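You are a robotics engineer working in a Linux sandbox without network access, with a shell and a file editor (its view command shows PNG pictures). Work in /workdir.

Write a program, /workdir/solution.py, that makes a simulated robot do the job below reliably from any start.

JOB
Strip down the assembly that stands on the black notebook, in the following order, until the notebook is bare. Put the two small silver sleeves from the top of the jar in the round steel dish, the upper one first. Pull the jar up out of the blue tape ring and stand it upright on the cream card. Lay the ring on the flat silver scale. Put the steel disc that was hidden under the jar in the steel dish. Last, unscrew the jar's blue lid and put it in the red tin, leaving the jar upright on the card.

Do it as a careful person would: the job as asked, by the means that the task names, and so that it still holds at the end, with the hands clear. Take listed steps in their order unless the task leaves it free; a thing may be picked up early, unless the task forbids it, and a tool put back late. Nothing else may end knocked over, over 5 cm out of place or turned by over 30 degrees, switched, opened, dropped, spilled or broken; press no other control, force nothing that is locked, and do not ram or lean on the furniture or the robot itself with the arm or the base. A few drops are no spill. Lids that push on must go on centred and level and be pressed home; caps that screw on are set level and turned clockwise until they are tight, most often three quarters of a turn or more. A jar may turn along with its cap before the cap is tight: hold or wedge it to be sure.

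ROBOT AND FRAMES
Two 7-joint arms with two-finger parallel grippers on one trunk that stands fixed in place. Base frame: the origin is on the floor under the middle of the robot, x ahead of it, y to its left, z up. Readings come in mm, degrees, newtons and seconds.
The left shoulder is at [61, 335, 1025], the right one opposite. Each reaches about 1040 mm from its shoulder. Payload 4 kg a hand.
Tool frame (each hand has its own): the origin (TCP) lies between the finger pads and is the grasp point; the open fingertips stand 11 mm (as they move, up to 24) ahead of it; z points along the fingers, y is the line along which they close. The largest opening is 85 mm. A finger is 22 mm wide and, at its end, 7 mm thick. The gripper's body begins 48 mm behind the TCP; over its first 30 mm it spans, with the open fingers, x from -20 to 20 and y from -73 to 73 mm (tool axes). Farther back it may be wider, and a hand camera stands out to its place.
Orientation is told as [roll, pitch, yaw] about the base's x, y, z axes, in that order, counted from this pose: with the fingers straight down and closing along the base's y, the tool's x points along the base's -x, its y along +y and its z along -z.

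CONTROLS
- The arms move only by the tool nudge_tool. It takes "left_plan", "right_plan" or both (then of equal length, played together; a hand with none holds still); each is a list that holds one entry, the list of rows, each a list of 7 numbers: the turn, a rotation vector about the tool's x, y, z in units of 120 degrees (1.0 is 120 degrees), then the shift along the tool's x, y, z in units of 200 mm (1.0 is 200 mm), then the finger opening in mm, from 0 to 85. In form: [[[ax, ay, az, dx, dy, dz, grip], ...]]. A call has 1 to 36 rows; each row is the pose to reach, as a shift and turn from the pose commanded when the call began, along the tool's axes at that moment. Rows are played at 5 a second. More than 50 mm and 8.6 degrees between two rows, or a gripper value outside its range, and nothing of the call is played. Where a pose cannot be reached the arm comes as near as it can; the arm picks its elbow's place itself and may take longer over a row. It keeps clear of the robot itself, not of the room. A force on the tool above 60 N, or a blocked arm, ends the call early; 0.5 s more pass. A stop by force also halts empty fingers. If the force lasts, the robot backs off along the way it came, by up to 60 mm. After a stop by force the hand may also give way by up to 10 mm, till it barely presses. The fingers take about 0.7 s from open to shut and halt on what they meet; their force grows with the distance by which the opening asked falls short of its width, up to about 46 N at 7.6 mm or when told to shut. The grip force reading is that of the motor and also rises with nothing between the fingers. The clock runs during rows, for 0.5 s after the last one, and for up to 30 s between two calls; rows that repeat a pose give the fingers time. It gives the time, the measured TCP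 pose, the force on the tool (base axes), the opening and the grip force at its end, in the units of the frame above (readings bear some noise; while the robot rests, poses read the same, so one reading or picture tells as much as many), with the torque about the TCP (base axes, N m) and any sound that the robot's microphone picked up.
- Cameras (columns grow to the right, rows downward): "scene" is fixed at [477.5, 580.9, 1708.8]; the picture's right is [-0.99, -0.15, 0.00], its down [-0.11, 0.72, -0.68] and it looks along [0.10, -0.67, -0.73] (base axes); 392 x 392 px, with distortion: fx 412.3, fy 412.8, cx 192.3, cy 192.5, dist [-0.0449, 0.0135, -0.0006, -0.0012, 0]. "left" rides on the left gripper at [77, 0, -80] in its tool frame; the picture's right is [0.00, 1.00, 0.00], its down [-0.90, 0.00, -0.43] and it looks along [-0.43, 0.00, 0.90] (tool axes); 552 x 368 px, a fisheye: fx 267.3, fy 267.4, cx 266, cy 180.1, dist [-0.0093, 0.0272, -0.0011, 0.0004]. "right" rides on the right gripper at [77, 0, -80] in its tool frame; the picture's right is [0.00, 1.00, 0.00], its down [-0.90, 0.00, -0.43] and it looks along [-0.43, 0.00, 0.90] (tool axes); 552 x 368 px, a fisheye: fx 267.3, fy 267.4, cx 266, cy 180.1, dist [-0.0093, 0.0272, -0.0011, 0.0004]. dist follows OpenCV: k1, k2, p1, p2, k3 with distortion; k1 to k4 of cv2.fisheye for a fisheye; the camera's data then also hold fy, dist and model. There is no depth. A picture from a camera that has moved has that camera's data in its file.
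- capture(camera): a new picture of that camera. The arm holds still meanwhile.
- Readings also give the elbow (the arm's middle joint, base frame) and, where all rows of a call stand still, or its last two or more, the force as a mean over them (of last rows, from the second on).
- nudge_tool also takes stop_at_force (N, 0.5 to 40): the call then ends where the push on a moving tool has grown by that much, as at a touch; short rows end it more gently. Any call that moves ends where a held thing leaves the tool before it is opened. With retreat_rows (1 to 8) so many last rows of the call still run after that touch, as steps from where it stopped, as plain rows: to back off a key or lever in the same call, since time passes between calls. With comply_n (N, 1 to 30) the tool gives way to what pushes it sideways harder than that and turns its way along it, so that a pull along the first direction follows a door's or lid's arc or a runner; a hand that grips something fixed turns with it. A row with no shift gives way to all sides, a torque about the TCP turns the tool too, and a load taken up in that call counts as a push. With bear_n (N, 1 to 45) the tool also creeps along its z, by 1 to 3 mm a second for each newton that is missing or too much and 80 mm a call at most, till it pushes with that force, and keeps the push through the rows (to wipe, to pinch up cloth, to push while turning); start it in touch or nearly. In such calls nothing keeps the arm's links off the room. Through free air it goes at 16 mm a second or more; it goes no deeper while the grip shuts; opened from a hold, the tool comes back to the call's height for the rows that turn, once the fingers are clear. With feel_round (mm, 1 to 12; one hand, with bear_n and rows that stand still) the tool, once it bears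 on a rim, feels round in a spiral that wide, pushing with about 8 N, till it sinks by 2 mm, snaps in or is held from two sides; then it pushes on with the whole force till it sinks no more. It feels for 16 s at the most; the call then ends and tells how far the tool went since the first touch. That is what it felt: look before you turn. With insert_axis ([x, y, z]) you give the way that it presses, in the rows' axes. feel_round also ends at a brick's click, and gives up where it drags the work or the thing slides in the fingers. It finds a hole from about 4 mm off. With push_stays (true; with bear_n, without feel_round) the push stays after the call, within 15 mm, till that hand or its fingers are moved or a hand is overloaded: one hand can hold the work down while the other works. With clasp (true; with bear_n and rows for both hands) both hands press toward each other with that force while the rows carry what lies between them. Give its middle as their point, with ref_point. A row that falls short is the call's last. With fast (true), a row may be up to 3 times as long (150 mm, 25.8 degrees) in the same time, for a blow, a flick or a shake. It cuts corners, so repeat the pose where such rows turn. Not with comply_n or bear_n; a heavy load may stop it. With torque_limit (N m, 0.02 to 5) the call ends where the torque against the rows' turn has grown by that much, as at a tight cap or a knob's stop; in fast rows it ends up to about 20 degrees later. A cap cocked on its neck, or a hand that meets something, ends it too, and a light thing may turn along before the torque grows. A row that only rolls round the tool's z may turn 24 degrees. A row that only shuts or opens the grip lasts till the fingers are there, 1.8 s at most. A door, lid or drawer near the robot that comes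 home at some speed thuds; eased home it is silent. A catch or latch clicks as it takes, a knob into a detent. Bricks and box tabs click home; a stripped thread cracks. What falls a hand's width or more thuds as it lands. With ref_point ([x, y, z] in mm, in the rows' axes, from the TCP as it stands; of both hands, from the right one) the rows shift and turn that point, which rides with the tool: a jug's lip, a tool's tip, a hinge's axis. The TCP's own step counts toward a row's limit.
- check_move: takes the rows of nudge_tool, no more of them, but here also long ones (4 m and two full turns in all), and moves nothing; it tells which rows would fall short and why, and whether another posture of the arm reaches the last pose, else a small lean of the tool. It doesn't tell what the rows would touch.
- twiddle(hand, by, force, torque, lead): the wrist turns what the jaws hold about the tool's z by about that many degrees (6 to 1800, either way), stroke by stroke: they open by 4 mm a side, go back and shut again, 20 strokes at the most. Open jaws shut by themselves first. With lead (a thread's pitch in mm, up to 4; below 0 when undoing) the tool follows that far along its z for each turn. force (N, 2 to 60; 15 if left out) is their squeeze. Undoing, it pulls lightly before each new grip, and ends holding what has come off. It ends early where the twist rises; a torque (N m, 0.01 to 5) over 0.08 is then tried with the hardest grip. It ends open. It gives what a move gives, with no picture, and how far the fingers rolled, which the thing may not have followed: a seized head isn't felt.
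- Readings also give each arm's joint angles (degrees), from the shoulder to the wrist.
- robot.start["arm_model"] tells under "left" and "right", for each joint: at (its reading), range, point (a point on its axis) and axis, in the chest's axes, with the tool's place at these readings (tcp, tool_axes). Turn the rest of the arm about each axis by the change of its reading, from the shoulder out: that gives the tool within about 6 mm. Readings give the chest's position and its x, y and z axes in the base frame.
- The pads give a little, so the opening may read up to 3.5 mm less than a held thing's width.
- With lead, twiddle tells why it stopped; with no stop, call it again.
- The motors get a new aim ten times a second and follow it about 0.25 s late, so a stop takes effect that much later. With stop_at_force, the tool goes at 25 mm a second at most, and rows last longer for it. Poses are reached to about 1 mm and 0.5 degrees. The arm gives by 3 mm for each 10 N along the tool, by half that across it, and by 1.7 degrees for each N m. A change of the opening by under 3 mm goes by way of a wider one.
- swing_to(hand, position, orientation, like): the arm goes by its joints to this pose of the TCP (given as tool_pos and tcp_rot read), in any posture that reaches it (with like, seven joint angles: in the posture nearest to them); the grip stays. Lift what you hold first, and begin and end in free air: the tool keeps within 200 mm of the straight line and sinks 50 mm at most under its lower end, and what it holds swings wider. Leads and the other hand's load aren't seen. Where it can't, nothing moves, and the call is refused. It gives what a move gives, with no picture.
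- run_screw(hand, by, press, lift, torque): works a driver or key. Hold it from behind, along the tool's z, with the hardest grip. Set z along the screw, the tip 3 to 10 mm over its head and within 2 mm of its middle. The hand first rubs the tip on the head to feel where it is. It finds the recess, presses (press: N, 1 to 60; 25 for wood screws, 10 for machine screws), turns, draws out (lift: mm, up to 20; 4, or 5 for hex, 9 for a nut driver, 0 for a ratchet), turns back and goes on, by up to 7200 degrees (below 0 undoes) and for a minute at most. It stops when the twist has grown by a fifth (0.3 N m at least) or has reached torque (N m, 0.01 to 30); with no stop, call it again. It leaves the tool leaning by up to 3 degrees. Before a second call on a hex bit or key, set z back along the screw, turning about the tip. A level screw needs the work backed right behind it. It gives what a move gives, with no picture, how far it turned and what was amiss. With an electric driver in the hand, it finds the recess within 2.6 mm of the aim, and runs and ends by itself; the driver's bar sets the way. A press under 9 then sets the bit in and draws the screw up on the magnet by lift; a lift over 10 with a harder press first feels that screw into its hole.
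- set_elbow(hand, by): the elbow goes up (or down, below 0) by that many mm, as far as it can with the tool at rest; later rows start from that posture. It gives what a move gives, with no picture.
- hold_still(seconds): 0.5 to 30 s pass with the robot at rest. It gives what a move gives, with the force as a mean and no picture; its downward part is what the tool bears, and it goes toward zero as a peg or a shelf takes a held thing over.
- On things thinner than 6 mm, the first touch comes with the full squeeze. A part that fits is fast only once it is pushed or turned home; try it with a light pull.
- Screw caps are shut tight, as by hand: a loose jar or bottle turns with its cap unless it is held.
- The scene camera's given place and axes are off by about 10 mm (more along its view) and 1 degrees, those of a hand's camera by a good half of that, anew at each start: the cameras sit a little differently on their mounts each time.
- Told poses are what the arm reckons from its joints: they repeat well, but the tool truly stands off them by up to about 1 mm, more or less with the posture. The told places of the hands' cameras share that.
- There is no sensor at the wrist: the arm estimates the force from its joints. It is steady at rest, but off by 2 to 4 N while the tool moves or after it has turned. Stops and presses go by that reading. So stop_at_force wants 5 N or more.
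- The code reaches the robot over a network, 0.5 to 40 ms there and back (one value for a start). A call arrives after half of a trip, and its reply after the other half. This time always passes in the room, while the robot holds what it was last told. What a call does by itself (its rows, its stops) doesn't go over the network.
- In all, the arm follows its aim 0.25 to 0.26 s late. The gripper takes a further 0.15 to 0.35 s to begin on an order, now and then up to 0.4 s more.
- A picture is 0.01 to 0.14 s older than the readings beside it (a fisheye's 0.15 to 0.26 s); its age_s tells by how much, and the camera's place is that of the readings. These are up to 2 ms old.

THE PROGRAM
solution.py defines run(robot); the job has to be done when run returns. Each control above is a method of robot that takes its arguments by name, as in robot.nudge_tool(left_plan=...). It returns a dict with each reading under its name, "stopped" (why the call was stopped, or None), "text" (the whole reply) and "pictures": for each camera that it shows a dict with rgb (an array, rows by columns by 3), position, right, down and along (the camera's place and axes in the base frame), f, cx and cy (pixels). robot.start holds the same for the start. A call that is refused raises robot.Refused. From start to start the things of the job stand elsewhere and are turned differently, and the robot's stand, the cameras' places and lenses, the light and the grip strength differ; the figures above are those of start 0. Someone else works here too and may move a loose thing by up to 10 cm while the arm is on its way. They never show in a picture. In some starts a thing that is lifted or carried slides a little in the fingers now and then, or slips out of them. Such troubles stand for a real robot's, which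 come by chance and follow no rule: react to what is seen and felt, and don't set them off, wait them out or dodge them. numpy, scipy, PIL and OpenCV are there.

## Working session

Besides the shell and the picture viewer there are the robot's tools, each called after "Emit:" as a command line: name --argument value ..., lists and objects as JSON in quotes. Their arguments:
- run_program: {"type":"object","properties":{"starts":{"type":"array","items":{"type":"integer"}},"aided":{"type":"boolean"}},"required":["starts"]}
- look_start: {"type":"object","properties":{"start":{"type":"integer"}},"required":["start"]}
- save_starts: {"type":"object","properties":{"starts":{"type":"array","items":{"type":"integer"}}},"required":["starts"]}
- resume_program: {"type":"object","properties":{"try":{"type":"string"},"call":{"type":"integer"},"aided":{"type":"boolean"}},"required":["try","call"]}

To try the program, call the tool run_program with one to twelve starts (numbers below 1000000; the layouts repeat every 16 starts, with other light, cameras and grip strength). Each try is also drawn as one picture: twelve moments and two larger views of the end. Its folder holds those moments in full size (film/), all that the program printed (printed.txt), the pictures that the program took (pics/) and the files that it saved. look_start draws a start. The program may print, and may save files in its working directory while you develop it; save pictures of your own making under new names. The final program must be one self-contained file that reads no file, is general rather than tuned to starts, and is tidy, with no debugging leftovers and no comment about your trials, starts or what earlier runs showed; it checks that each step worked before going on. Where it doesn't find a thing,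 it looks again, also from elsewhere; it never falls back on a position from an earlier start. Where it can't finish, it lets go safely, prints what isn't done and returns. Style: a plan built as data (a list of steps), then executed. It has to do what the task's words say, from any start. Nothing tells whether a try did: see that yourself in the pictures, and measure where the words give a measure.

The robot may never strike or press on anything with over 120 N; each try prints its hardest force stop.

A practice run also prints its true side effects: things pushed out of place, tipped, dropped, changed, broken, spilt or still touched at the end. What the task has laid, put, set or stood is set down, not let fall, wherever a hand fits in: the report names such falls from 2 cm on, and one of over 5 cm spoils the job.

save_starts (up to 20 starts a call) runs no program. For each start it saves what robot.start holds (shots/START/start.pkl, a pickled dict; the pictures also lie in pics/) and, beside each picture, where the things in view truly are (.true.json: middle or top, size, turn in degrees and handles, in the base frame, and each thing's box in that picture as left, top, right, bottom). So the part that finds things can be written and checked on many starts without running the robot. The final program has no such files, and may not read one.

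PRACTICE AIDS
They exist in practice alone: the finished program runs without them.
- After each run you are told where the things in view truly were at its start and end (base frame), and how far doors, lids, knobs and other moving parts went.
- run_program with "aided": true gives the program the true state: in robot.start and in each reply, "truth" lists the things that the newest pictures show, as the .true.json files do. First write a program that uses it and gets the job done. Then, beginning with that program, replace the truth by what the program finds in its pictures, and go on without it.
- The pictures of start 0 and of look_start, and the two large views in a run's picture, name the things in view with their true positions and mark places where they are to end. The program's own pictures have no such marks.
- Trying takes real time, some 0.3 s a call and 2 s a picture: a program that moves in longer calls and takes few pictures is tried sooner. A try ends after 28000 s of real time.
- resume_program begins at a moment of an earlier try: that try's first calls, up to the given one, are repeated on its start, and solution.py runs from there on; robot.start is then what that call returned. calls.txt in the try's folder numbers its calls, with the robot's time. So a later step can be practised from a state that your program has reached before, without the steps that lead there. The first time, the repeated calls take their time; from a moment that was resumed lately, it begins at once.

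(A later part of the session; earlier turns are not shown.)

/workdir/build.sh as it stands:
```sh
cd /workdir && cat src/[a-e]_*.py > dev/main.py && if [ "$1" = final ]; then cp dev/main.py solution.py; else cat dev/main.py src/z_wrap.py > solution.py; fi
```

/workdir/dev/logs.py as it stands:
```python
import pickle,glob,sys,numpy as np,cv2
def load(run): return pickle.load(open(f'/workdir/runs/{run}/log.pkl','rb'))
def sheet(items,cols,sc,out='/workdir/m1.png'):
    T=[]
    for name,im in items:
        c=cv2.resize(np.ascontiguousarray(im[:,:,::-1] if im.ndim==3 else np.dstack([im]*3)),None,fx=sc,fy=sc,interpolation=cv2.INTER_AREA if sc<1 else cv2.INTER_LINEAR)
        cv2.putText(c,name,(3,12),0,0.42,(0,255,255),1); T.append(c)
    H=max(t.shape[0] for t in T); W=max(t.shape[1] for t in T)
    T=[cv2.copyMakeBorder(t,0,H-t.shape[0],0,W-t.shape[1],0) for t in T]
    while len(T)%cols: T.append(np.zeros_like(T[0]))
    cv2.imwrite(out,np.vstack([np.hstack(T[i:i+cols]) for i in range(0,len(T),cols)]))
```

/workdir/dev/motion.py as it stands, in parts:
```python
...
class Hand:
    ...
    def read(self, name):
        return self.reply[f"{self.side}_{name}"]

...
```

```bash
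cd /workdir && cat src/z_wrap.py dev/su.py dev/tr.sh dev/rv.py; ls runs
```

```text
# ======== DEV WRAPPER
import pickle, time, traceback
_run = run
TR = open('trace.txt', 'w'); LOG = []; TRUTH = {}; NOW = [0.0]; STEP = ['']
TN = {'jar': 'sample jar', 'dish': 'steel dish', 'tin': 'reject tin', 'card': 'route card', 'ring': 'masking tape', 'disc': 'steel disc',
      'lid': 'jar lid', 'scale': 'parts scale', 'notebook': 'notebook', 'upper sleeve': 'aluminium spacer', 'lower sleeve': 'aluminium spacer'}
def T(*a):
    print(f'{NOW[0]:6.1f}', *a, file=TR); TR.flush()
class Spy:
    def __init__(s, r): s.r = r; s.start = r.start; s.Refused = r.Refused; s.n = 0; s.last = r.start
    def __getattr__(s, k):
        def f(**kw):
            L = getattr(s.r, k)(**kw); s.n += 1; NOW[0] = L.get('time_s', NOW[0]); s.last = L
            ex = [l for l in L['text'].split('\n') if l.strip() and not l.startswith(('left_', 'right_', 'chest', 'time_s')) and 'allow a turn' not in l and 'as much as was asked' not in l]
            if k == 'nudge_tool' and ex or k != 'nudge_tool' and L.get('stopped'): T('TEXT', s.n, k, ex, L['stopped'])
            if k == 'capture':
                for t in L.get('truth', []):
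                    if 'centre' in t and t['name'] in ('steel dish', 'reject tin', 'route card', 'parts scale', 'notebook'):
                        c = np.array(t['centre'], float)
                        if t['name'] in TRUTH and np.linalg.norm(TRUTH[t['name']] - c) > 4: T('MOVED', t['name'], TRUTH[t['name']], c)
                        TRUTH[t['name']] = c
            return L
        return f
_play = Hand.play
def play(h, poses, **o):
    ok = None
    try:
        ok = _play(h, poses, **o); return ok
    finally:
        L, s, p = h.reply, h.side, poses[-1]
        T(f"#{h.robot.n} {s[0]} n{len(poses)} {np.round(p.p,1)} h{p.heading:.0f} t{p.tilt:.0f} o{h.opening:.0f} -> {L[s+'_tool_pos']} F{L[s+'_wrist_force']} w{L[s+'_grip_width']} q{np.round(L[s+'_joint angles']).astype(int).tolist()}", '' if ok else ('touch' if L['stopped'] and 'stop_at_force' in o else 'SHORT') + ' ' + str(L['stopped'])[:90])
Hand.play = play
_look = Hand.look
def look(h):
    v = _look(h); p, axes = h.measured(); v.idx = len(LOG)
    LOG.append(dict(tag=STEP[0], side=h.side, pic=v.lens, truth=h.robot.last.get('truth', []), tcp=p, axes=axes, width=h.width, mount=h.mount,
                    hidden=[p + part @ axes.T for part in h.parts(h.width)], load=h.load and h.load.name, call=h.robot.n, sights=[]))
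    return v
Hand.look = look
def err(name, place, truth):
    n = 'jar lid' if name == 'jar' and place.kind is KINDS['jar'] else TN[name]
    c = [np.array([*t['centre'][:2], t['foot_top_z'][1]]) for t in truth if t['name'] == n]
    return min((place.top - q for q in c), key=np.linalg.norm).round(1) if c else None
_sight = Job.sight
def sight(j, view, name):
    f = _sight(j, view, name); b = j.bench[name]; e = LOG[view.idx]
    e['sights'].append((name, b.top, f and (f.top, f.yaw, f.quality)))
    T('SIGHT', view.idx, name, 'NONE' if f is None else f'{f.top.round(1)} q{f.quality:.2f} moved{gap(f.top,b.top):.1f} err{err(name,f,e["truth"])}')
    return f
Job.sight = sight
_seek = Job.seek
def seek(j, hand, name):
    T('SEEK', name); f = _seek(j, hand, name); T('SOUGHT', name, f.top.round(1), round(f.quality, 2)); return f
Job.seek = seek
_fit = fit_mount
def fit_mount(views, tracks):
    m, miss = _fit(views, tracks); T('MOUNT', m.round(2), round(miss, 2), [len(t) for t in tracks]); return m, miss
_lower = Job.lower
def lower(hand, pose):
    e = _lower(hand, pose); T('LOWER', round(e, 1)); return e
Job.lower = staticmethod(lower)
_carry = Job.carry_out
def carry_out(j, step):
    STEP[0] = step.aim; T('STEP', step.aim); ok = _carry(j, step)
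    if step.action is Job.find_goals and ok: T('SURVEY', {n: (p.top[:2].round().tolist(), round(float(p.quality), 2)) for n, p in j.bench.items() if n not in STACK})
    return ok
Job.carry_out = carry_out
_rec = Job.recover
def recover(j):
    import sys; T('TROUBLE', repr(sys.exc_info()[1])); _rec(j)
Job.recover = recover
def run(robot):
    try: _run(Spy(robot))
    except Exception: T('CRASH', traceback.format_exc()); print(traceback.format_exc()[-600:])
    finally: pickle.dump(LOG, open('log.pkl', 'wb'))
import sys,re,glob,numpy as np
for d in sorted(sum((glob.glob(f'/workdir/runs/{a}*') for a in sys.argv[1:]),[])):
    try: L=open(d+'/trace.txt').read().split('\n')
    except Exception: continue
    low=[];big=[];odd=[];lw=[];mt=[];lid=''
    for l in L:
        m=re.search(r'SIGHT (\d+) ([a-z ]+) (\[.*?\]) q([\d.]+) moved([\d.]+) err(.*)',l)
        if m:
            n=m[2].replace(' sleeve',''); 
            if float(m[4])<0.6: low.append(f'{n}#{m[1]}:{m[4]}')
            if m[6]!='None':
                e=np.array(m[6].strip('[]').split(),float)
                if np.hypot(*e[:2])>2.2 or abs(e[2])>2: big.append(f'{n}#{m[1]}:{e.tolist()}')
            if float(m[5])>5: odd.append(f'moved {n}#{m[1]}:{m[5]}')
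            if n=='lid': lid=f'lid q{m[4]} {m[6]}'
        elif 'LOWER' in l: lw.append(l.split()[-1])
        elif 'MOUNT' in l: mt.append(l.split(']',1)[1].strip())
        elif re.search('NONE|SEEK|SOUGHT|TROUBLE|SHORT|TEXT|MOVED|CRASH',l): odd.append(re.sub(r'\s+',' ',l.strip())[:230])
    print('==',d.split('/')[-1],*mt,'| lower',*lw,'|',lid)
    if low: print('   low',*low[:14])
    if big: print('   big',*big[:10])
    for o in odd[:14]: print('   ',o)
for d in "$@"; do echo "== $d"; grep -h "${P:-SIGHT\|SEEK\|SOUGHT\|MOUNT\|LOWER\|TROUBLE\|SHORT\|TEXT\|MOVED\|CRASH\|SURVEY}" $d/trace.txt | cut -c1-${W:-200}; done
import sys,os,time,glob,pickle; sys.path.insert(0,'/workdir/dev')
from main import *
from logs import load,sheet
TN = {'jar': 'sample jar', 'dish': 'steel dish', 'tin': 'reject tin', 'card': 'route card', 'ring': 'masking tape', 'disc': 'steel disc',
      'lid': 'jar lid', 'scale': 'parts scale', 'notebook': 'notebook', 'upper sleeve': 'aluminium spacer', 'lower sleeve': 'aluminium spacer'}
def view(e,mount=None): return View(e['pic'],e['mount'] if mount is None else mount,e['hidden'])
def cands(v,kind,near,span):
    for top,yaw,score in v.search(kind.outline,near,span):
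        top,yaw,sw,fit=v.refine(kind.outline,top,yaw); p=Place(kind,top,yaw)
        c=[v.tint(p.edge(s)) for s in(kind.inset,.1,1.2)]
        print('   ',top.round(1),f'yaw{yaw:.0f} s{score:.2f} f{fit:.2f} sw{sw:.1f}',c[0].round(2),c[1].mean().round(2),c[2].mean().round(2),kind.looks(*c))
def crop(v,c,r,n=300,mask=True):
    g=np.stack(np.meshgrid(np.linspace(r,-r,n),np.linspace(r,-r,n),indexing='ij'),-1)+c[:2]
    im,seen=v.sample(lifted(g,c[2])); im=im.clip(0,255)
    if mask: im[~seen]=im[~seen]*0.6+[0,60,0]
    return im.astype(np.uint8)
002_start0
003_start0
004_start0
005_start0
006_start0
007_start0
008_start16
008_start21
009_start16
009_start21
010_start33
010_start34
010_start35
010_start37
010_start39
010_start43
010_start44
010_start47
011_start48
011_start53
012_start48
013_start51
013_start53
013_start55
013_start56
013_start59
013_start60
```

```bash
cd /workdir && sh build.sh && python3 -c "import ast;ast.parse(open('solution.py').read())" && cp solution.py dev/sol_014.py
```

```text
(no output)
```

Emit:
run_program --starts '[51,65,66,68,70,73,74,77]' --aided true

```text
start 51: the program ran to its end; ended at 382 s after 229 calls; force stops 0; side effects: none; picture: runs/014_start51/film.png
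truly, at the start (base frame, mm): aluminium spacer middle [670.0, 11.0, 1046.0], turned -90.0 degrees; steel dish middle [779.0, 303.0, 918.0], turned -29.0 degrees; aluminium spacer middle [670.0, 11.0, 1026.0], turned -90.0 degrees; sample jar middle [670.0, 11.0, 969.0], turned -90.0 degrees; route card middle [643.0, -136.0, 900.0], turned -11.0 degrees; masking tape middle [670.0, 11.0, 925.0], turned -90.0 degrees; parts scale pan top [688.0, -349.0, 918.0], turned -90.0 degrees; steel disc middle [670.0, 11.0, 919.0], turned -90.0 degrees; reject tin middle [788.0, -153.0, 918.0], turned 121.0 degrees; jar lid middle [670.0, 11.0, 1009.0], turned -90.0 degrees; notebook middle [670.0, 11.0, 906.0], turned -90.0 degrees
truly, at the end (base frame, mm): aluminium spacer middle [758.0, 322.0, 914.0], turned -61.0 degrees; steel dish middle [775.0, 303.0, 918.0], turned -30.0 degrees; aluminium spacer middle [749.0, 299.0, 914.0], turned -114.0 degrees; sample jar middle [644.0, -136.0, 944.0], turned -100.0 degrees; route card middle [643.0, -136.0, 900.0], turned -11.0 degrees; masking tape middle [685.0, -348.0, 930.0], turned -124.0 degrees; parts scale pan top [688.0, -349.0, 918.0], turned -90.0 degrees; steel disc middle [787.0, 298.0, 910.0], turned -81.0 degrees; reject tin middle [788.0, -153.0, 918.0], turned 121.0 degrees; parts scale tare button middle [584.0, -404.0, 919.0], slid to -0.0 (shut 0.0, open 2.0); parts scale middle [670.0, -349.0, 909.0], turned -90.0 degrees; vee block middle [790.0, 511.0, 914.0], turned -90.0 degrees; orange switch cable middle [913.0, -554.0, 1069.0]; aluminium tag middle [775.0, 611.0, 901.0], turned -93.0 degrees; jar lid middle [788.0, -153.0, 911.0], turned -138.0 degrees; sample stand middle [900.0, 511.0, 912.0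], turned -90.0 degrees
truly, parts that move: parts scale tare button slides from 0 (shut) to 2 (open) mm: -0 at the start, -0 to -0 on the way, -0 at the end
The job is done.

start 65: the program ran to its end; ended at 382 s after 229 calls; force stops 0; side effects: none; picture: runs/014_start65/film.png
truly, at the start (base frame, mm): aluminium spacer middle [627.0, 100.0, 1046.0], turned -90.0 degrees; steel dish middle [765.0, 391.0, 918.0], turned -66.0 degrees; aluminium spacer middle [627.0, 100.0, 1026.0], turned -90.0 degrees; sample jar middle [627.0, 100.0, 969.0], turned -90.0 degrees; route card middle [612.0, -61.0, 900.0], turned 180.0 degrees; masking tape middle [627.0, 100.0, 925.0], turned -90.0 degrees; parts scale pan top [645.0, -260.0, 918.0], turned -90.0 degrees; steel disc middle [627.0, 100.0, 919.0], turned -90.0 degrees; reject tin middle [808.0, -138.0, 918.0], turned 7.0 degrees; jar lid middle [627.0, 100.0, 1009.0], turned -90.0 degrees; parts scale tare button middle [541.0, -315.0, 919.0], slid to -0.0 (shut 0.0, open 2.0); parts scale middle [627.0, -260.0, 909.0], turned -90.0 degrees; notebook middle [627.0, 100.0, 906.0], turned -90.0 degrees
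truly, at the end (base frame, mm): aluminium spacer middle [745.0, 368.0, 914.0], turned -70.0 degrees; steel dish middle [760.0, 388.0, 918.0], turned -66.0 degrees; aluminium spacer middle [735.0, 390.0, 914.0], turned -16.0 degrees; sample jar middle [610.0, -61.0, 944.0], turned -101.0 degrees; route card middle [612.0, -61.0, 900.0], turned 180.0 degrees; masking tape middle [641.0, -258.0, 930.0], turned -124.0 degrees; parts scale pan top [645.0, -260.0, 918.0], turned -90.0 degrees; steel disc middle [771.0, 392.0, 910.0], turned -43.0 degrees; reject tin middle [808.0, -138.0, 918.0], turned 7.0 degrees; parts scale tare button middle [541.0, -315.0, 919.0], slid to -0.0 (shut 0.0, open 2.0); parts scale middle [627.0, -260.0, 909.0], turned -90.0 degrees; orange switch cable middle [913.0, -504.0, 1069.0]; vee block middle [747.0, 600.0, 914.0], turned -90.0 degrees; notebook middle [627.0, 100.0, 906.0], turned -90.0 degrees; sample stand middle [857.0, 600.0, 912.0], turned -90.0 degrees; jar lid middle [807.0, -138.0, 911.0], turned -146.0 degrees
truly, parts that move: parts scale tare button slides from 0 (shut) to 2 (open) mm: -0 at the start, -0 to -0 on the way, -0 at the end; start button slides from 0 (shut) to 4 (open) mm: -0 at the start, -0 to -0 on the way, -0 at the end
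The job is done.

start 66: the program ran to its end; ended at 391 s after 233 calls; force stops 0; side effects: none; picture: runs/014_start66/film.png
truly, at the start (base frame, mm): aluminium spacer middle [663.0, 150.0, 1046.0], turned -90.0 degrees; steel dish middle [679.0, 536.0, 918.0], turned -26.0 degrees; aluminium spacer middle [663.0, 150.0, 1026.0], turned -90.0 degrees; sample jar middle [663.0, 150.0, 969.0], turned -90.0 degrees; route card middle [603.0, 8.0, 900.0], turned -177.0 degrees; masking tape middle [663.0, 150.0, 925.0], turned -90.0 degrees; parts scale pan top [681.0, -210.0, 918.0], turned -90.0 degrees; steel disc middle [663.0, 150.0, 919.0], turned -90.0 degrees; reject tin middle [839.0, -123.0, 918.0], turned 81.0 degrees; jar lid middle [663.0, 150.0, 1009.0], turned -90.0 degrees; parts scale tare button middle [577.0, -265.0, 919.0], slid to -0.0 (shut 0.0, open 2.0); parts scale middle [663.0, -210.0, 909.0], turned -90.0 degrees; notebook middle [663.0, 150.0, 906.0], turned -90.0 degrees
truly, at the end (base frame, mm): aluminium spacer middle [660.0, 517.0, 914.0], turned -57.0 degrees; steel dish middle [678.0, 535.0, 918.0], turned -26.0 degrees; aluminium spacer middle [652.0, 539.0, 914.0], turned -21.0 degrees; sample jar middle [604.0, 8.0, 944.0], turned -97.0 degrees; route card middle [603.0, 8.0, 900.0], turned -177.0 degrees; masking tape middle [676.0, -210.0, 930.0], turned -123.0 degrees; parts scale pan top [681.0, -210.0, 918.0], turned -90.0 degrees; steel disc middle [689.0, 539.0, 910.0], turned -55.0 degrees; reject tin middle [839.0, -124.0, 918.0], turned 81.0 degrees; parts scale tare button middle [577.0, -265.0, 919.0], slid to -0.0 (shut 0.0, open 2.0); parts scale middle [663.0, -210.0,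 909.0], turned -90.0 degrees; notebook middle [663.0, 150.0, 906.0], turned -90.0 degrees; orange switch cable middle [963.0, -454.0, 1069.0]; vee block middle [783.0, 650.0, 914.0], turned -90.0 degrees; start button middle [845.0, -662.0, 962.0], slid to -0.0 (shut 0.0, open 4.0); jar lid middle [838.0, -122.0, 911.0], turned -90.0 degrees
truly, parts that move: parts scale tare button slides from 0 (shut) to 2 (open) mm: -0 at the start, -0 to -0 on the way, -0 at the end; start button slides from 0 (shut) to 4 (open) mm: -0 at the start, -0 to -0 on the way, -0 at the end; focus button slides from 0 (shut) to 4 (open) mm: -0 at the start, -0 to -0 on the way, -0 at the end
The job is done.

start 68: the program ran to its end; ended at 390 s after 242 calls; force stops 0; side effects: none; picture: runs/014_start68/film.png
truly, at the start (base frame, mm): aluminium spacer middle [569.0, 100.0, 1046.0], turned -90.0 degrees; steel dish middle [637.0, 402.0, 918.0], turned 4.0 degrees; aluminium spacer middle [569.0, 100.0, 1026.0], turned -90.0 degrees; sample jar middle [569.0, 100.0, 969.0], turned -90.0 degrees; route card middle [525.0, -60.0, 900.0], turned -16.0 degrees; masking tape middle [569.0, 100.0, 925.0], turned -90.0 degrees; parts scale pan top [587.0, -260.0, 918.0], turned -90.0 degrees; steel disc middle [569.0, 100.0, 919.0], turned -90.0 degrees; reject tin middle [726.0, -90.0, 918.0], turned -97.0 degrees; jar lid middle [569.0, 100.0, 1009.0], turned -90.0 degrees; parts scale tare button middle [483.0, -315.0, 919.0], slid to -0.0 (shut 0.0, open 2.0); parts scale middle [569.0, -260.0, 909.0], turned -90.0 degrees; notebook middle [569.0, 100.0, 906.0], turned -90.0 degrees
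truly, at the end (base frame, mm): aluminium spacer middle [615.0, 387.0, 914.0], turned -65.0 degrees; steel dish middle [637.0, 402.0, 918.0], turned 4.0 degrees; aluminium spacer middle [612.0, 411.0, 914.0], turned -29.0 degrees; sample jar middle [526.0, -62.0, 944.0], turned -97.0 degrees; route card middle [525.0, -60.0, 900.0], turned -16.0 degrees; masking tape middle [583.0, -258.0, 930.0], turned -127.0 degrees; parts scale pan top [587.0, -260.0, 918.0], turned -90.0 degrees; steel disc middle [647.0, 403.0, 910.0], turned -10.0 degrees; reject tin middle [725.0, -90.0, 918.0], turned -97.0 degrees; parts scale tare button middle [483.0, -315.0, 919.0], slid to -0.0 (shut 0.0, open 2.0); parts scale middle [569.0, -260.0, 909.0], turned -90.0 degrees; orange switch cable middle [863.0, -504.0, 1069.0]; vee block middle [689.0, 600.0, 914.0], turned -90.0 degrees; sample stand middle [799.0, 600.0, 912.0], turned -90.0 degrees; notebook middle [569.0, 100.0, 906.0], turned -90.0 degrees; start button middle [745.0, -712.0, 962.0], slid to -0.0 (shut 0.0, open 4.0)
truly, parts that move: parts scale tare button slides from 0 (shut) to 2 (open) mm: -0 at the start, -0 to -0 on the way, -0 at the end; start button slides from 0 (shut) to 4 (open) mm: -0 at the start, -0 to -0 on the way, -0 at the end
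While trying to put the disc in the dish: the disc slipped out of the fingers
The job is done.

start 70: the program ran to its end; ended at 177 s after 108 calls; force stops 0; side effects: none; picture: runs/014_start70/film.png
truly, at the start (base frame, mm): aluminium spacer middle [670.0, -2.0, 1046.0], turned -90.0 degrees; steel dish middle [612.0, 338.0, 918.0], turned -79.0 degrees; aluminium spacer middle [670.0, -2.0, 1026.0], turned -90.0 degrees; sample jar middle [670.0, -2.0, 969.0], turned -90.0 degrees; route card middle [624.0, -187.0, 900.0], turned 167.0 degrees; masking tape middle [670.0, -2.0, 925.0], turned -90.0 degrees; parts scale pan top [688.0, -362.0, 918.0], turned -90.0 degrees; steel disc middle [670.0, -2.0, 919.0], turned -90.0 degrees; reject tin middle [793.0, -150.0, 918.0], turned -72.0 degrees; jar lid middle [670.0, -2.0, 1009.0], turned -90.0 degrees
truly, at the end (base frame, mm): aluminium spacer middle [575.0, 297.0, 911.0], turned -156.0 degrees; steel dish middle [612.0, 338.0, 918.0], turned -79.0 degrees; aluminium spacer middle [670.0, -2.0, 1026.0], turned -90.0 degrees; sample jar middle [670.0, -2.0, 969.0], turned -90.0 degrees; route card middle [624.0, -187.0, 900.0], turned 167.0 degrees; masking tape middle [670.0, -2.0, 925.0], turned -90.0 degrees; parts scale pan top [688.0, -362.0, 918.0], turned -90.0 degrees; steel disc middle [670.0, -2.0, 919.0], turned -90.0 degrees; reject tin middle [793.0, -150.0, 918.0], turned -72.0 degrees; parts scale tare button middle [584.0, -417.0, 919.0], slid to -0.0 (shut 0.0, open 2.0); parts scale middle [670.0, -362.0, 909.0], turned -90.0 degrees; vee block middle [790.0, 498.0, 914.0], turned -90.0 degrees; orange switch cable middle [913.0, -554.0, 1069.0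]; aluminium tag middle [775.0, 598.0, 901.0], turned -93.0 degrees; aluminium tag middle [830.0, 598.0, 901.0], turned -89.0 degrees; sample stand middle [900.0, 498.0, 912.0], turned -90.0 degrees
truly, parts that move: parts scale tare button slides from 0 (shut) to 2 (open) mm: -0 at the start, -0 to -0 on the way, -0 at the end
While trying to put the upper sleeve in the dish: the upper sleeve slipped out of the fingers
While trying to put the upper sleeve in the dish: the left hand closed to 0 mm, not 22 mm
While trying to put the upper sleeve in the dish: the left hand closed to 0 mm, not 22 mm
While trying to put the upper sleeve in the dish: the left hand closed to 0 mm, not 22 mm
Not done: put the upper sleeve in the dish; slide the upper sleeve aside; put the lower sleeve in the dish; slide the lower sleeve aside; stand the jar on the card; lay the ring on the scale; put the disc in the dish; unscrew the lid; put the lid in the tin; leave the jar upright on the card

start 73: the program ran to its end; ended at 369 s after 229 calls; force stops 0; side effects: none; picture: runs/014_start73/film.png
truly, at the start (base frame, mm): aluminium spacer middle [709.0, 50.0, 1046.0], turned -90.0 degrees; steel dish middle [588.0, 226.0, 918.0], turned 43.0 degrees; aluminium spacer middle [709.0, 50.0, 1026.0], turned -90.0 degrees; sample jar middle [709.0, 50.0, 969.0], turned -90.0 degrees; route card middle [546.0, -167.0, 900.0], turned -88.0 degrees; masking tape middle [709.0, 50.0, 925.0], turned -90.0 degrees; parts scale pan top [727.0, -310.0, 918.0], turned -90.0 degrees; steel disc middle [709.0, 50.0, 919.0], turned -90.0 degrees; reject tin middle [726.0, -136.0, 918.0], turned 54.0 degrees; jar lid middle [709.0, 50.0, 1009.0], turned -90.0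 degrees; parts scale tare button middle [623.0, -365.0, 919.0], slid to -0.0 (shut 0.0, open 2.0)
truly, at the end (base frame, mm): aluminium spacer middle [561.0, 219.0, 914.0], turned -87.0 degrees; steel dish middle [587.0, 226.0, 918.0], turned 43.0 degrees; aluminium spacer middle [567.0, 242.0, 914.0], turned -50.0 degrees; sample jar middle [548.0, -166.0, 944.0], turned -101.0 degrees; route card middle [546.0, -167.0, 900.0], turned -88.0 degrees; masking tape middle [724.0, -308.0, 930.0], turned -123.0 degrees; parts scale pan top [727.0, -310.0, 918.0], turned -90.0 degrees; steel disc middle [598.0, 223.0, 910.0], turned -78.0 degrees; reject tin middle [726.0, -137.0, 918.0], turned 54.0 degrees; parts scale tare button middle [623.0, -365.0, 919.0], slid to -0.0 (shut 0.0, open 2.0); parts scale middle [709.0, -310.0, 909.0], turned -90.0 degrees; orange switch cable middle [913.0, -554.0, 1069.0]; vee block middle [829.0, 550.0, 914.0], turned -90.0 degrees; jar lid middle [726.0, -138.0, 911.0], turned -134.0 degrees; aluminium tag middle [814.0, 650.0, 901.0], turned -93.0 degrees; notebook middle [709.0, 50.0, 906.0], turned -90.0 degrees
truly, parts that move: parts scale tare button slides from 0 (shut) to 2 (open) mm: -0 at the start, -0 to -0 on the way, -0 at the end
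The job is done.

start 74: the program ran to its end; ended at 378 s after 231 calls; force stops 0; side effects: none; picture: runs/014_start74/film.png
truly, at the start (base frame, mm): aluminium spacer middle [608.0, 100.0, 1046.0], turned -90.0 degrees; steel dish middle [625.0, 460.0, 918.0], turned 51.0 degrees; aluminium spacer middle [608.0, 100.0, 1026.0], turned -90.0 degrees; sample jar middle [608.0, 100.0, 969.0], turned -90.0 degrees; route card middle [578.0, -71.0, 900.0], turned 46.0 degrees; masking tape middle [608.0, 100.0, 925.0], turned -90.0 degrees; parts scale pan top [626.0, -260.0, 918.0], turned -90.0 degrees; steel disc middle [608.0, 100.0, 919.0], turned -90.0 degrees; reject tin middle [801.0, -63.0, 918.0], turned 16.0 degrees; jar lid middle [608.0, 100.0, 1009.0], turned -90.0 degrees; parts scale tare button middle [522.0, -315.0, 919.0], slid to -0.0 (shut 0.0, open 2.0); parts scale middle [608.0, -260.0, 909.0], turned -90.0 degrees; notebook middle [608.0, 100.0, 906.0], turned -90.0 degrees
truly, at the end (base frame, mm): aluminium spacer middle [604.0, 443.0, 914.0], turned -61.0 degrees; steel dish middle [624.0, 459.0, 918.0], turned 51.0 degrees; aluminium spacer middle [599.0, 467.0, 914.0], turned -26.0 degrees; sample jar middle [578.0, -73.0, 944.0], turned -101.0 degrees; route card middle [578.0, -71.0, 900.0], turned 46.0 degrees; masking tape middle [622.0, -258.0, 930.0], turned -127.0 degrees; parts scale pan top [626.0, -260.0, 918.0], turned -90.0 degrees; steel disc middle [635.0, 461.0, 910.0], turned -51.0 degrees; reject tin middle [801.0, -64.0, 918.0], turned 16.0 degrees; parts scale tare button middle [522.0, -315.0, 919.0], slid to -0.0 (shut 0.0, open 2.0); parts scale middle [608.0, -260.0, 909.0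], turned -90.0 degrees; vee block middle [728.0, 600.0, 914.0], turned -90.0 degrees; orange switch cable middle [913.0, -504.0, 1069.0]; notebook middle [608.0, 100.0, 906.0], turned -90.0 degrees; sample stand middle [838.0, 600.0, 912.0], turned -90.0 degrees; aluminium tag middle [713.0, 700.0, 901.0], turned -93.0 degrees
truly, parts that move: parts scale tare button slides from 0 (shut) to 2 (open) mm: -0 at the start, -0 to -0 on the way, -0 at the end; start button slides from 0 (shut) to 4 (open) mm: -0 at the start, -0 to -0 on the way, -0 at the end
The job is done.

start 77: the program ran to its end; ended at 365 s after 255 calls; force stops 0; side effects: none; picture: runs/014_start77/film.png
truly, at the start (base frame, mm): aluminium spacer middle [657.0, 50.0, 1046.0], turned -90.0 degrees; steel dish middle [712.0, 191.0, 918.0], turned -92.0 degrees; aluminium spacer middle [657.0, 50.0, 1026.0], turned -90.0 degrees; sample jar middle [657.0, 50.0, 969.0], turned -90.0 degrees; route card middle [492.0, -90.0, 900.0], turned 2.0 degrees; masking tape middle [657.0, 50.0, 925.0], turned -90.0 degrees; parts scale pan top [675.0, -310.0, 918.0], turned -90.0 degrees; steel disc middle [657.0, 50.0, 919.0], turned -90.0 degrees; reject tin middle [685.0, -154.0, 918.0], turned -1.0 degrees; jar lid middle [657.0, 50.0, 1009.0], turned -90.0 degrees; parts scale tare button middle [571.0, -365.0, 919.0], slid to -0.0 (shut 0.0, open 2.0); notebook middle [657.0, 50.0, 906.0], turned -90.0 degrees; parts scale middle [657.0, -310.0, 909.0], turned -90.0 degrees
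truly, at the end (base frame, mm): aluminium spacer middle [693.0, 212.0, 914.0], turned -63.0 degrees; steel dish middle [710.0, 193.0, 918.0], turned -93.0 degrees; aluminium spacer middle [684.0, 189.0, 914.0], turned -117.0 degrees; sample jar middle [492.0, -91.0, 944.0], turned -94.0 degrees; route card middle [492.0, -90.0, 900.0], turned 2.0 degrees; masking tape middle [697.0, -308.0, 930.0], turned -132.0 degrees; parts scale pan top [675.0, -310.0, 918.0], turned -90.0 degrees; steel disc middle [657.0, 51.0, 919.0], turned -90.0 degrees; reject tin middle [685.0, -154.0, 918.0], turned -1.0 degrees; parts scale tare button middle [571.0, -365.0, 919.0], slid to -0.0 (shut 0.0, open 2.0); parts scale middle [657.0, -310.0, 909.0], turned -90.0 degrees; orange switch cable middle [863.0, -554.0, 1069.0]; vee block middle [777.0, 550.0, 914.0], turned -90.0 degrees; jar lid middle [492.0, -91.0, 984.0], turned -94.0 degrees; aluminium tag middle [762.0, 650.0, 901.0], turned -93.0 degrees; sample stand middle [887.0, 550.0, 912.0], turned -90.0 degrees
truly, parts that move: parts scale tare button slides from 0 (shut) to 2 (open) mm: -0 at the start, -0 to -0 on the way, -0 at the end
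While trying to lay the ring on the scale: the ring is not in its place
While trying to lay the ring on the scale: the ring is not in its place
While trying to lay the ring on the scale: the ring is not in its place
While trying to lay the ring on the scale: the ring is not in its place
Not done: lay the ring on the scale; put the disc in the dish; unscrew the lid; put the lid in the tin; leave the jar upright on the card
```

```bash
cd /workdir && python3 dev/su.py 014
```

```text
== 014_start51 0.13 [6] 0.13 [6, 6] 0.27 [6] 0.23 [6, 6] | lower -0.3 -1.0 0.5 -0.2 0.4 | lid q0.90 [0.8 0.8 0. ]
== 014_start65 0.22 [6] 0.14 [6, 6] 0.14 [6] 0.22 [6, 6] | lower 0.1 0.0 -0.1 0.4 1.3 | lid q0.90 [-0.9  1.1  0. ]
== 014_start66 0.13 [6] 0.21 [6, 6] 0.21 [6] 0.13 [6, 6] | lower -0.6 0.0 -0.1 0.3 -0.7 | lid q0.94 [-0.4 -0.7  0. ]
    moved ring#31:5.1
== 014_start68 0.14 [6] 0.13 [6, 6] 0.07 [6] 0.14 [6, 6] | lower -0.1 -0.6 0.3 0.1 0.5 | lid q0.93 [-0.3 -0.1  0. ]
    moved ring#31:5.1
    255.1 TEXT 162 nudge_tool ['stopped in row 11 (left hand): the held thing left the tool; the commanded pose is now the measured one'] stopped in row 11 (left hand): the held thing left the tool; the commanded pose is now the measu
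    256.3 #163 l n12 [591.7 397.1 989.2] h7 t15 o0 -> [584.0, 332.9, 985.0] F[-1.2, 1.1, -0.4] w0.0 q[8, 22, 13, 93, -8, 51, 7] SHORT stopped in row 11 (left hand): the held thing left the tool; the commanded pose is now the
    256.3 TROUBLE Trouble('the disc slipped out of the fingers')
    moved disc#33:126.9
== 014_start70 0.12 [6] 0.12 [6, 6] 0.14 [6] 0.14 [6, 6] | lower | 
   big upper#25:[-0.6, -1.2, 20.0] upper#26:[0.1, -0.9, 20.0] upper#27:[0.4, -0.8, 20.0]
    111.8 TEXT 66 nudge_tool ['heard: thud', 'stopped in row 14 (left hand): the held thing left the tool; the commanded pose is now the measured one'] stopped in row 14 (left hand): the held thing left the tool; the commanded pose is
    113.0 #67 l n15 [579.8 340.2 994.9] h1 t17 o0 -> [593.7, 282.6, 1015.8] F[-1.0, 0.8, -1.2] w0.0 q[32, 23, 39, 90, -20, 56, 16] SHORT stopped in row 14 (left hand): the held thing left the tool; the commanded pose is now the
    113.0 TROUBLE Trouble('the upper sleeve slipped out of the fingers')
    117.2 SIGHT 19 upper sleeve NONE
    117.2 SEEK upper sleeve
    142.2 SOUGHT upper sleeve [ 661.9 -5.9 1056. ] 0.97
    moved upper#25:8.0
    151.5 TROUBLE Trouble('the left hand closed to 0 mm, not 22 mm')
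    161.6 TROUBLE Trouble('the left hand closed to 0 mm, not 22 mm')
    172.0 TROUBLE Trouble('the left hand closed to 0 mm, not 22 mm')
== 014_start73 0.2 [6] 0.14 [6, 6] 0.1 [6] 0.11 [6, 6] | lower -0.5 -0.3 -0.1 0.0 0.0 | lid q0.93 [-0.5 -0.2  0. ]
== 014_start74 0.28 [6] 0.16 [6, 6] 0.15 [6] 0.17 [6, 6] | lower -0.5 -0.6 0.7 2.8 0.2 | lid q0.92 [ 0.3 -0.6  0. ]
   big jar#26:[2.3, -1.0, 0.0]
    moved lid#39:5.3
== 014_start77 0.16 [6] 0.18 [6, 6] 0.26 [6] 0.12 [6, 6] | lower -0.3 -0.7 0.1 2.3 -0.4 0.0 -0.1 | 
   big card#28:[1.8, 1.7, 0.3] jar#28:[1.2, 2.1, -0.7] ring#29:[1.0, 2.2, 0.0] scale#32:[27.0, 1.2, 0.0] scale#33:[2.1, 1.4, 0.0] scale#34:[2.1, 1.5, 0.0] ring#34:[2.0, 1.1, 0.0] scale#38:[27.5, 1.4, 0.0] scale#39:[2.1, 1.3, 0.0] scale#40:[1.8, 1.3, 0.0]
    224.6 SIGHT 30 scale NONE
    224.6 SEEK scale
    228.3 SOUGHT scale [ 688.7 -309. 918. ] 0.76
    moved scale#33:24.9
    moved ring#34:23.9
    250.2 TROUBLE Trouble('the ring is not in its place')
    262.8 SIGHT 36 scale NONE
    262.8 SEEK scale
    266.5 SOUGHT scale [ 689.3 -309.1 918. ] 0.74
    moved scale#39:25.4
    moved ring#40:24.1
    286.6 TROUBLE Trouble('the ring is not in its place')
    moved ring#41:80.2
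    301.2 SIGHT 43 scale NONE
```

```bash
cd /workdir && awk '/STEP put the upper/,0' runs/014_start70/trace.txt | cut -c1-260 | head -50; echo; awk '/STEP put the disc/,/STEP unscrew/' runs/014_start68/trace.txt | cut -c1-260
```

```text
  93.7 STEP put the upper sleeve in the dish
 101.0 #59 l n15 [ 639.8   14.5 1115.5] h-29 t25 o85 -> [640.0, 14.4, 1115.0] F[-4.8, -1.5, 3.8] w85.2 q[44, 32, 31, 58, -21, 69, 12] 
 102.0 SIGHT 18 upper sleeve [ 669.9   -2.4 1056. ] q0.98 moved0.2 err[-0.1 -0.4  0. ]
 104.3 #62 l n4 [6.6370e+02 1.0000e+00 1.0929e+03] h-29 t17 o50 -> [663.8, 1.4, 1092.8] F[-3.2, -1.1, 5.1] w50.4 q[38, 44, 29, 37, -23, 85, 9] 
 106.0 #63 l n6 [6.6370e+02 1.0000e+00 1.0669e+03] h-29 t17 o50 -> [663.8, 0.5, 1066.6] F[-1.1, -0.3, -0.5] w50.4 q[39, 44, 31, 44, -24, 80, 10] 
 107.5 #64 l n2 [6.6370e+02 1.0000e+00 1.0669e+03] h-29 t17 o0 -> [663.8, 0.6, 1066.8] F[-0.7, 0.2, -0.3] w21.6 q[39, 44, 31, 44, -24, 80, 10] 
 108.7 #65 l n3 [6.6370e+02 1.0000e+00 1.0829e+03] h-29 t17 o0 -> [663.8, 1.3, 1083.1] F[-0.8, -1.0, -3.1] w21.6 q[39, 44, 31, 40, -24, 83, 10] 
 111.8 TEXT 66 nudge_tool ['heard: thud', 'stopped in row 14 (left hand): the held thing left the tool; the commanded pose is now the measured one'] stopped in row 14 (left hand): the held thing left the tool; the commanded pose is now the measured one
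 113.0 #67 l n15 [579.8 340.2 994.9] h1 t17 o0 -> [593.7, 282.6, 1015.8] F[-1.0, 0.8, -1.2] w0.0 q[32, 23, 39, 90, -20, 56, 16] SHORT stopped in row 14 (left hand): the held thing left the tool; the commanded pose is now the
 113.0 TROUBLE Trouble('the upper sleeve slipped out of the fingers')
 114.5 #68 l n5 [ 593.8  286.4 1075.5] h-4 t17 o0 -> [593.8, 283.5, 1076.2] F[-1.3, 0.6, -1.4] w0.0 q[32, 21, 40, 82, -17, 66, 13] 
 116.2 #69 l n6 [566.5 289.  979.5] h-5 t25 o85 -> [566.2, 285.8, 980.0] F[-1.5, 0.1, -1.1] w85.2 q[33, 17, 37, 108, -24, 35, 23] 
 117.2 SIGHT 19 upper sleeve NONE
 117.2 SEEK upper sleeve
 119.3 #72 l n7 [ 560.8  285.9 1120. ] h0 t27 o85 -> [561.1, 283.8, 1120.9] F[-2.3, 1.0, -0.8] w85.2 q[43, 8, 42, 92, -6, 55, 1] 
 123.4 #75 l n7 [ 560.8  435.9 1120. ] h0 t27 o85 -> [561.6, 434.6, 1120.0] F[-1.5, -3.0, -1.2] w85.2 q[23, 11, 49, 90, -22, 59, 31] 
 128.4 #78 l n12 [ 560.8  135.9 1120. ] h0 t27 o85 -> [560.8, 134.3, 1120.2] F[-0.9, 1.1, -1.5] w85.2 q[59, 15, 41, 84, 0, 59, -21] 
 134.2 #81 l n16 [ 560.8  540.  1120. ] h0 t27 o85 -> [561.1, 539.5, 1119.9] F[-1.0, -0.6, -1.5] w85.2 q[5, 18, 50, 84, -34, 66, 49] 
 141.2 #84 l n22 [ 560.8  -34.1 1120. ] h0 t27 o85 -> [560.6, -35.2, 1119.8] F[-2.6, 0.9, -0.9] w85.2 q[65, 30, 38, 63, -3, 70, -34] 
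 142.2 SOUGHT upper sleeve [ 661.9   -5.9 1056. ] 0.97
 145.2 #87 l n7 [ 631.9   11.1 1115.5] h-30 t25 o85 -> [632.4, 10.7, 1116.0] F[-1.2, 0.0, -1.4] w85.2 q[42, 31, 26, 59, -17, 68, 10] 
 146.2 SIGHT 25 upper sleeve [ 669.4   -3.2 1056. ] q0.95 moved8.0 err[-0.6 -1.2 20. ]
 148.4 #90 l n4 [6.6330e+02 2.0000e-01 1.0929e+03] h-29 t17 o50 -> [663.1, -0.4, 1093.5] F[-1.0, 1.1, -1.6] w50.1 q[36, 44, 24, 37, -19, 85, 8] 
 150.1 #91 l n6 [6.6330e+02 2.0000e-01 1.0669e+03] h-29 t17 o50 -> [663.4, -0.1, 1067.6] F[-1.8, -0.5, 1.2] w50.1 q[37, 43, 24, 43, -19, 79, 9] 
 151.5 #92 l n2 [6.6330e+02 2.0000e-01 1.0669e+03] h-29 t17 o0 -> [663.4, -0.2, 1066.8] F[-1.6, -0.4, -0.1] w0.0 q[37, 43, 24, 43, -19, 79, 8] 
 151.5 TROUBLE Trouble('the left hand closed to 0 mm, not 22 mm')
 153.0 #93 l n5 [6.6330e+02 2.0000e-01 1.1269e+03] h-29 t17 o0 -> [663.1, -0.3, 1126.6] F[-0.6, -1.1, -1.4] w0.0 q[34, 46, 23, 26, -19, 93, 6] 
 155.5 #94 l n4 [ 639.3   13.6 1115.5] h-29 t25 o85 -> [638.4, 13.8, 1115.6] F[-1.3, -2.0, 1.6] w85.2 q[40, 31, 24, 59, -16, 68, 10] 
 156.5 SIGHT 26 upper sleeve [ 670.1   -2.9 1056. ] q0.96 moved0.8 err[ 0.1 -0.9 20. ]
 158.2 #97 l n4 [6.6400e+02 5.0000e-01 1.0929e+03] h-29 t17 o50 -> [664.1, 0.9, 1093.3] F[-0.8, -1.7, 0.4] w50.4 q[36, 44, 23, 37, -18, 85, 7] 
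 159.9 #98 l n6 [6.6400e+02 5.0000e-01 1.0669e+03] h-29 t17 o50 -> [664.2, 0.9, 1066.3] F[-1.1, 0.6, -0.1] w50.4 q[37, 43, 25, 43, -19, 79, 9] 
 161.6 #99 l n2 [6.6400e+02 5.0000e-01 1.0669e+03] h-29 t17 o0 -> [663.8, 0.5, 1066.9] F[-1.2, 0.3, 0.2] w0.0 q[37, 43, 25, 43, -19, 79, 9] 
 161.6 TROUBLE Trouble('the left hand closed to 0 mm, not 22 mm')
 163.1 #100 l n5 [6.6400e+02 5.0000e-01 1.1269e+03] h-29 t17 o0 -> [664.1, 0.6, 1127.1] F[0.0, 1.2, -0.7] w0.0 q[34, 46, 24, 26, -20, 93, 6] 
 165.4 #101 l n4 [ 640.    13.8 1115.5] h-29 t25 o85 -> [639.5, 13.6, 1116.4] F[-0.2, 0.0, 1.3] w84.8 q[41, 31, 25, 58, -17, 68, 10] 
 166.4 SIGHT 27 upper sleeve [ 670.4   -2.8 1056. ] q0.97 moved0.3 err[ 0.4 -0.8 20. ]
 168.8 #104 l n4 [6.6420e+02 6.0000e-01 1.0929e+03] h-29 t17 o50 -> [664.2, 0.4, 1093.2] F[-1.0, -0.8, 1.0] w50.1 q[36, 44, 24, 36, -19, 85, 7] 
 170.5 #105 l n6 [6.6420e+02 6.0000e-01 1.0669e+03] h-29 t17 o50 -> [664.1, -0.3, 1066.8] F[1.1, 2.8, -0.7] w50.1 q[37, 43, 24, 43, -18, 80, 8] 
 172.0 #106 l n2 [6.6420e+02 6.0000e-01 1.0669e+03] h-29 t17 o0 -> [664.4, 0.9, 1067.0] F[1.2, 1.8, -0.9] w0.0 q[37, 43, 24, 43, -18, 80, 8] 
 172.0 TROUBLE Trouble('the left hand closed to 0 mm, not 22 mm')
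 173.5 #107 l n5 [6.6420e+02 6.0000e-01 1.1269e+03] h-29 t17 o0 -> [664.4, 0.3, 1126.3] F[1.3, 1.5, -0.9] w0.0 q[34, 46, 23, 25, -19, 94, 5] 
 173.5 STEP draw the hands back
 177.2 #108 l n16 [ 600.  400. 1150.] h0 t27 o85 -> [598.8, 400.4, 1149.5] F[0.3, 1.6, -0.6] w84.8 q[18, 13, 37, 81, -18, 63, 21] 

 238.6 STEP put the disc in the dish
 241.5 #154 r n8 [ 600. -400. 1150.] h0 t27 o85 -> [600.0, -400.0, 1150.4] F[-0.6, -0.3, -0.5] w85.1 q[9, 13, 26, 80, -14, 63, 18] 
 244.8 #155 l n14 [538.3 114.3 984.5] h-25 t25 o85 -> [537.6, 114.2, 983.8] F[-1.5, 0.8, -1.1] w85.1 q[27, 17, 4, 104, -2, 34, 3] 
 245.8 SIGHT 32 disc [568.5 100.6 925. ] q0.98 moved1.3 err[-0.5  0.6  0. ]
 247.6 #158 l n4 [558.5 105.2 964.2] h-25 t15 o62 -> [558.4, 105.9, 964.2] F[0.6, 1.1, -1.9] w61.9 q[26, 26, 4, 90, -2, 49, 3] 
 249.4 #159 l n6 [558.5 105.2 938.2] h-25 t15 o62 -> [558.5, 105.8, 938.2] F[0.0, -0.4, -1.0] w61.9 q[26, 28, 3, 93, -3, 44, 3] 
 251.4 #160 l n2 [558.5 105.2 938.2] h-25 t15 o0 -> [558.0, 104.7, 938.3] F[-0.9, 0.4, -1.0] w44.1 q[27, 28, 4, 93, -2, 44, 3] 
 252.5 #161 l n3 [558.5 105.2 954.2] h-25 t15 o0 -> [558.8, 105.3, 954.2] F[-0.4, 0.6, -0.5] w44.1 q[26, 27, 3, 91, -3, 47, 3] 
 255.1 TEXT 162 nudge_tool ['stopped in row 11 (left hand): the held thing left the tool; the commanded pose is now the measured one'] stopped in row 11 (left hand): the held thing left the tool; the commanded pose is now the measured one
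 256.3 #163 l n12 [591.7 397.1 989.2] h7 t15 o0 -> [584.0, 332.9, 985.0] F[-1.2, 1.1, -0.4] w0.0 q[8, 22, 13, 93, -8, 51, 7] SHORT stopped in row 11 (left hand): the held thing left the tool; the commanded pose is now the
 256.3 TROUBLE Trouble('the disc slipped out of the fingers')
 257.8 #164 l n5 [ 583.3  337.  1044.5] h0 t15 o0 -> [583.7, 333.2, 1044.8] F[-0.6, -0.5, -0.2] w0.0 q[9, 19, 13, 86, -6, 61, 5] 
 259.5 #165 l n5 [559.8 336.9 971.5] h0 t25 o85 -> [559.7, 334.5, 971.6] F[0.2, 0.5, 0.7] w85.1 q[8, 15, 12, 110, -8, 31, 8] 
 260.5 SIGHT 33 disc [581.7 210.8 912. ] q0.93 moved126.9 err[-0.3  0.8  0. ]
 262.4 #168 l n6 [548.2 218.8 971.5] h-13 t25 o85 -> [548.3, 216.2, 971.8] F[-2.2, 0.2, 2.3] w85.1 q[18, 15, 7, 109, -4, 30, 4] 
 263.4 SIGHT 34 disc [581.4 210.8 912. ] q0.91 moved0.3 err[-0.6  0.8  0. ]
 266.3 #171 l n9 [575.7 220.1 951.2] h-58 t15 o62 -> [575.4, 218.4, 951.1] F[-1.9, 0.8, -0.5] w62.3 q[-1, 29, -10, 89, -9, 54, 56] 
 268.0 #172 l n6 [575.7 220.1 925.2] h-58 t15 o62 -> [575.8, 219.1, 924.9] F[0.5, -0.1, 1.8] w62.3 q[-2, 30, -10, 92, -9, 50, 57] 
 270.0 #173 l n2 [575.7 220.1 925.2] h-58 t15 o0 -> [576.1, 219.2, 925.6] F[1.6, 0.7, 1.2] w43.5 q[-2, 30, -10, 92, -9, 49, 57] 
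 271.1 #174 l n3 [575.7 220.1 941.2] h-58 t15 o0 -> [575.4, 219.1, 940.9] F[0.1, 0.3, -1.0] w43.5 q[-2, 29, -10, 91, -9, 51, 57] 
 273.9 #175 l n11 [591.7 397.1 989.2] h7 t15 o0 -> [591.8, 396.6, 989.6] F[3.1, -0.7, -1.2] w43.5 q[1, 23, 12, 90, -7, 52, 6] 
 274.9 SIGHT 35 dish [636.2 402.4 935. ] q0.87 moved0.4 err[-0.8  0.4  0. ]
 276.4 #178 l n4 [636.8 402.5 975.4] h7 t15 o0 -> [636.9, 401.8, 975.1] F[-0.1, -1.2, 0.1] w43.5 q[0, 30, 12, 82, -8, 54, 7] 
 278.5 #179 l n7 [636.8 402.5 937.2] h7 t15 o0 -> [636.5, 402.6, 936.8] F[-0.4, -0.8, -0.4] w43.5 q[0, 32, 11, 86, -8, 48, 7] 
 282.2 #181 l n19 [636.8 402.5 909.2] h7 t15 o0 -> [637.0, 402.6, 929.7] F[2.0, 0.5, -1.3] w43.5 q[0, 32, 11, 87, -9, 46, 7] touch stopped in row 10 (left hand): the force on the tool changed by as much as was asked; the 
 282.2 LOWER 0.5
 283.6 #182 l n2 [637.  402.6 929.7] h7 t15 o47 -> [636.5, 402.4, 929.2] F[2.4, 1.1, -1.8] w47.7 q[-1, 33, 11, 86, -9, 47, 7] 
 284.6 #183 l n2 [637.  402.6 942.4] h7 t15 o47 -> [636.3, 402.5, 942.8] F[1.5, 2.2, -2.5] w47.7 q[0, 32, 11, 85, -8, 49, 7] 
 285.7 #184 l n3 [637.  402.6 967.4] h7 t15 o47 -> [636.5, 402.5, 967.9] F[0.6, 1.3, -1.4] w47.7 q[-1, 30, 11, 83, -8, 53, 7] 
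 287.0 #185 l n4 [613.4 399.7 975.5] h7 t25 o85 -> [613.4, 399.3, 974.8] F[3.1, 0.9, -1.2] w85.1 q[0, 22, 10, 99, -8, 35, 8] 
 288.0 SIGHT 36 dish [636.2 402.2 935. ] q0.83 moved0.2 err[-0.8  0.2  0. ]
 288.0 SIGHT 36 upper sleeve [614.8 387.5 924. ] q0.84 moved0.0 err[-0.2  0.5  0. ]
 288.0 SIGHT 36 lower sleeve [612.  411.3 924. ] q0.66 moved0.2 err[-0.   0.3  0. ]
 288.0 SIGHT 36 disc [646.4 403.4 916. ] q0.87 moved1.2 err[-0.6  0.4  0. ]
 288.0 STEP unscrew the lid
```

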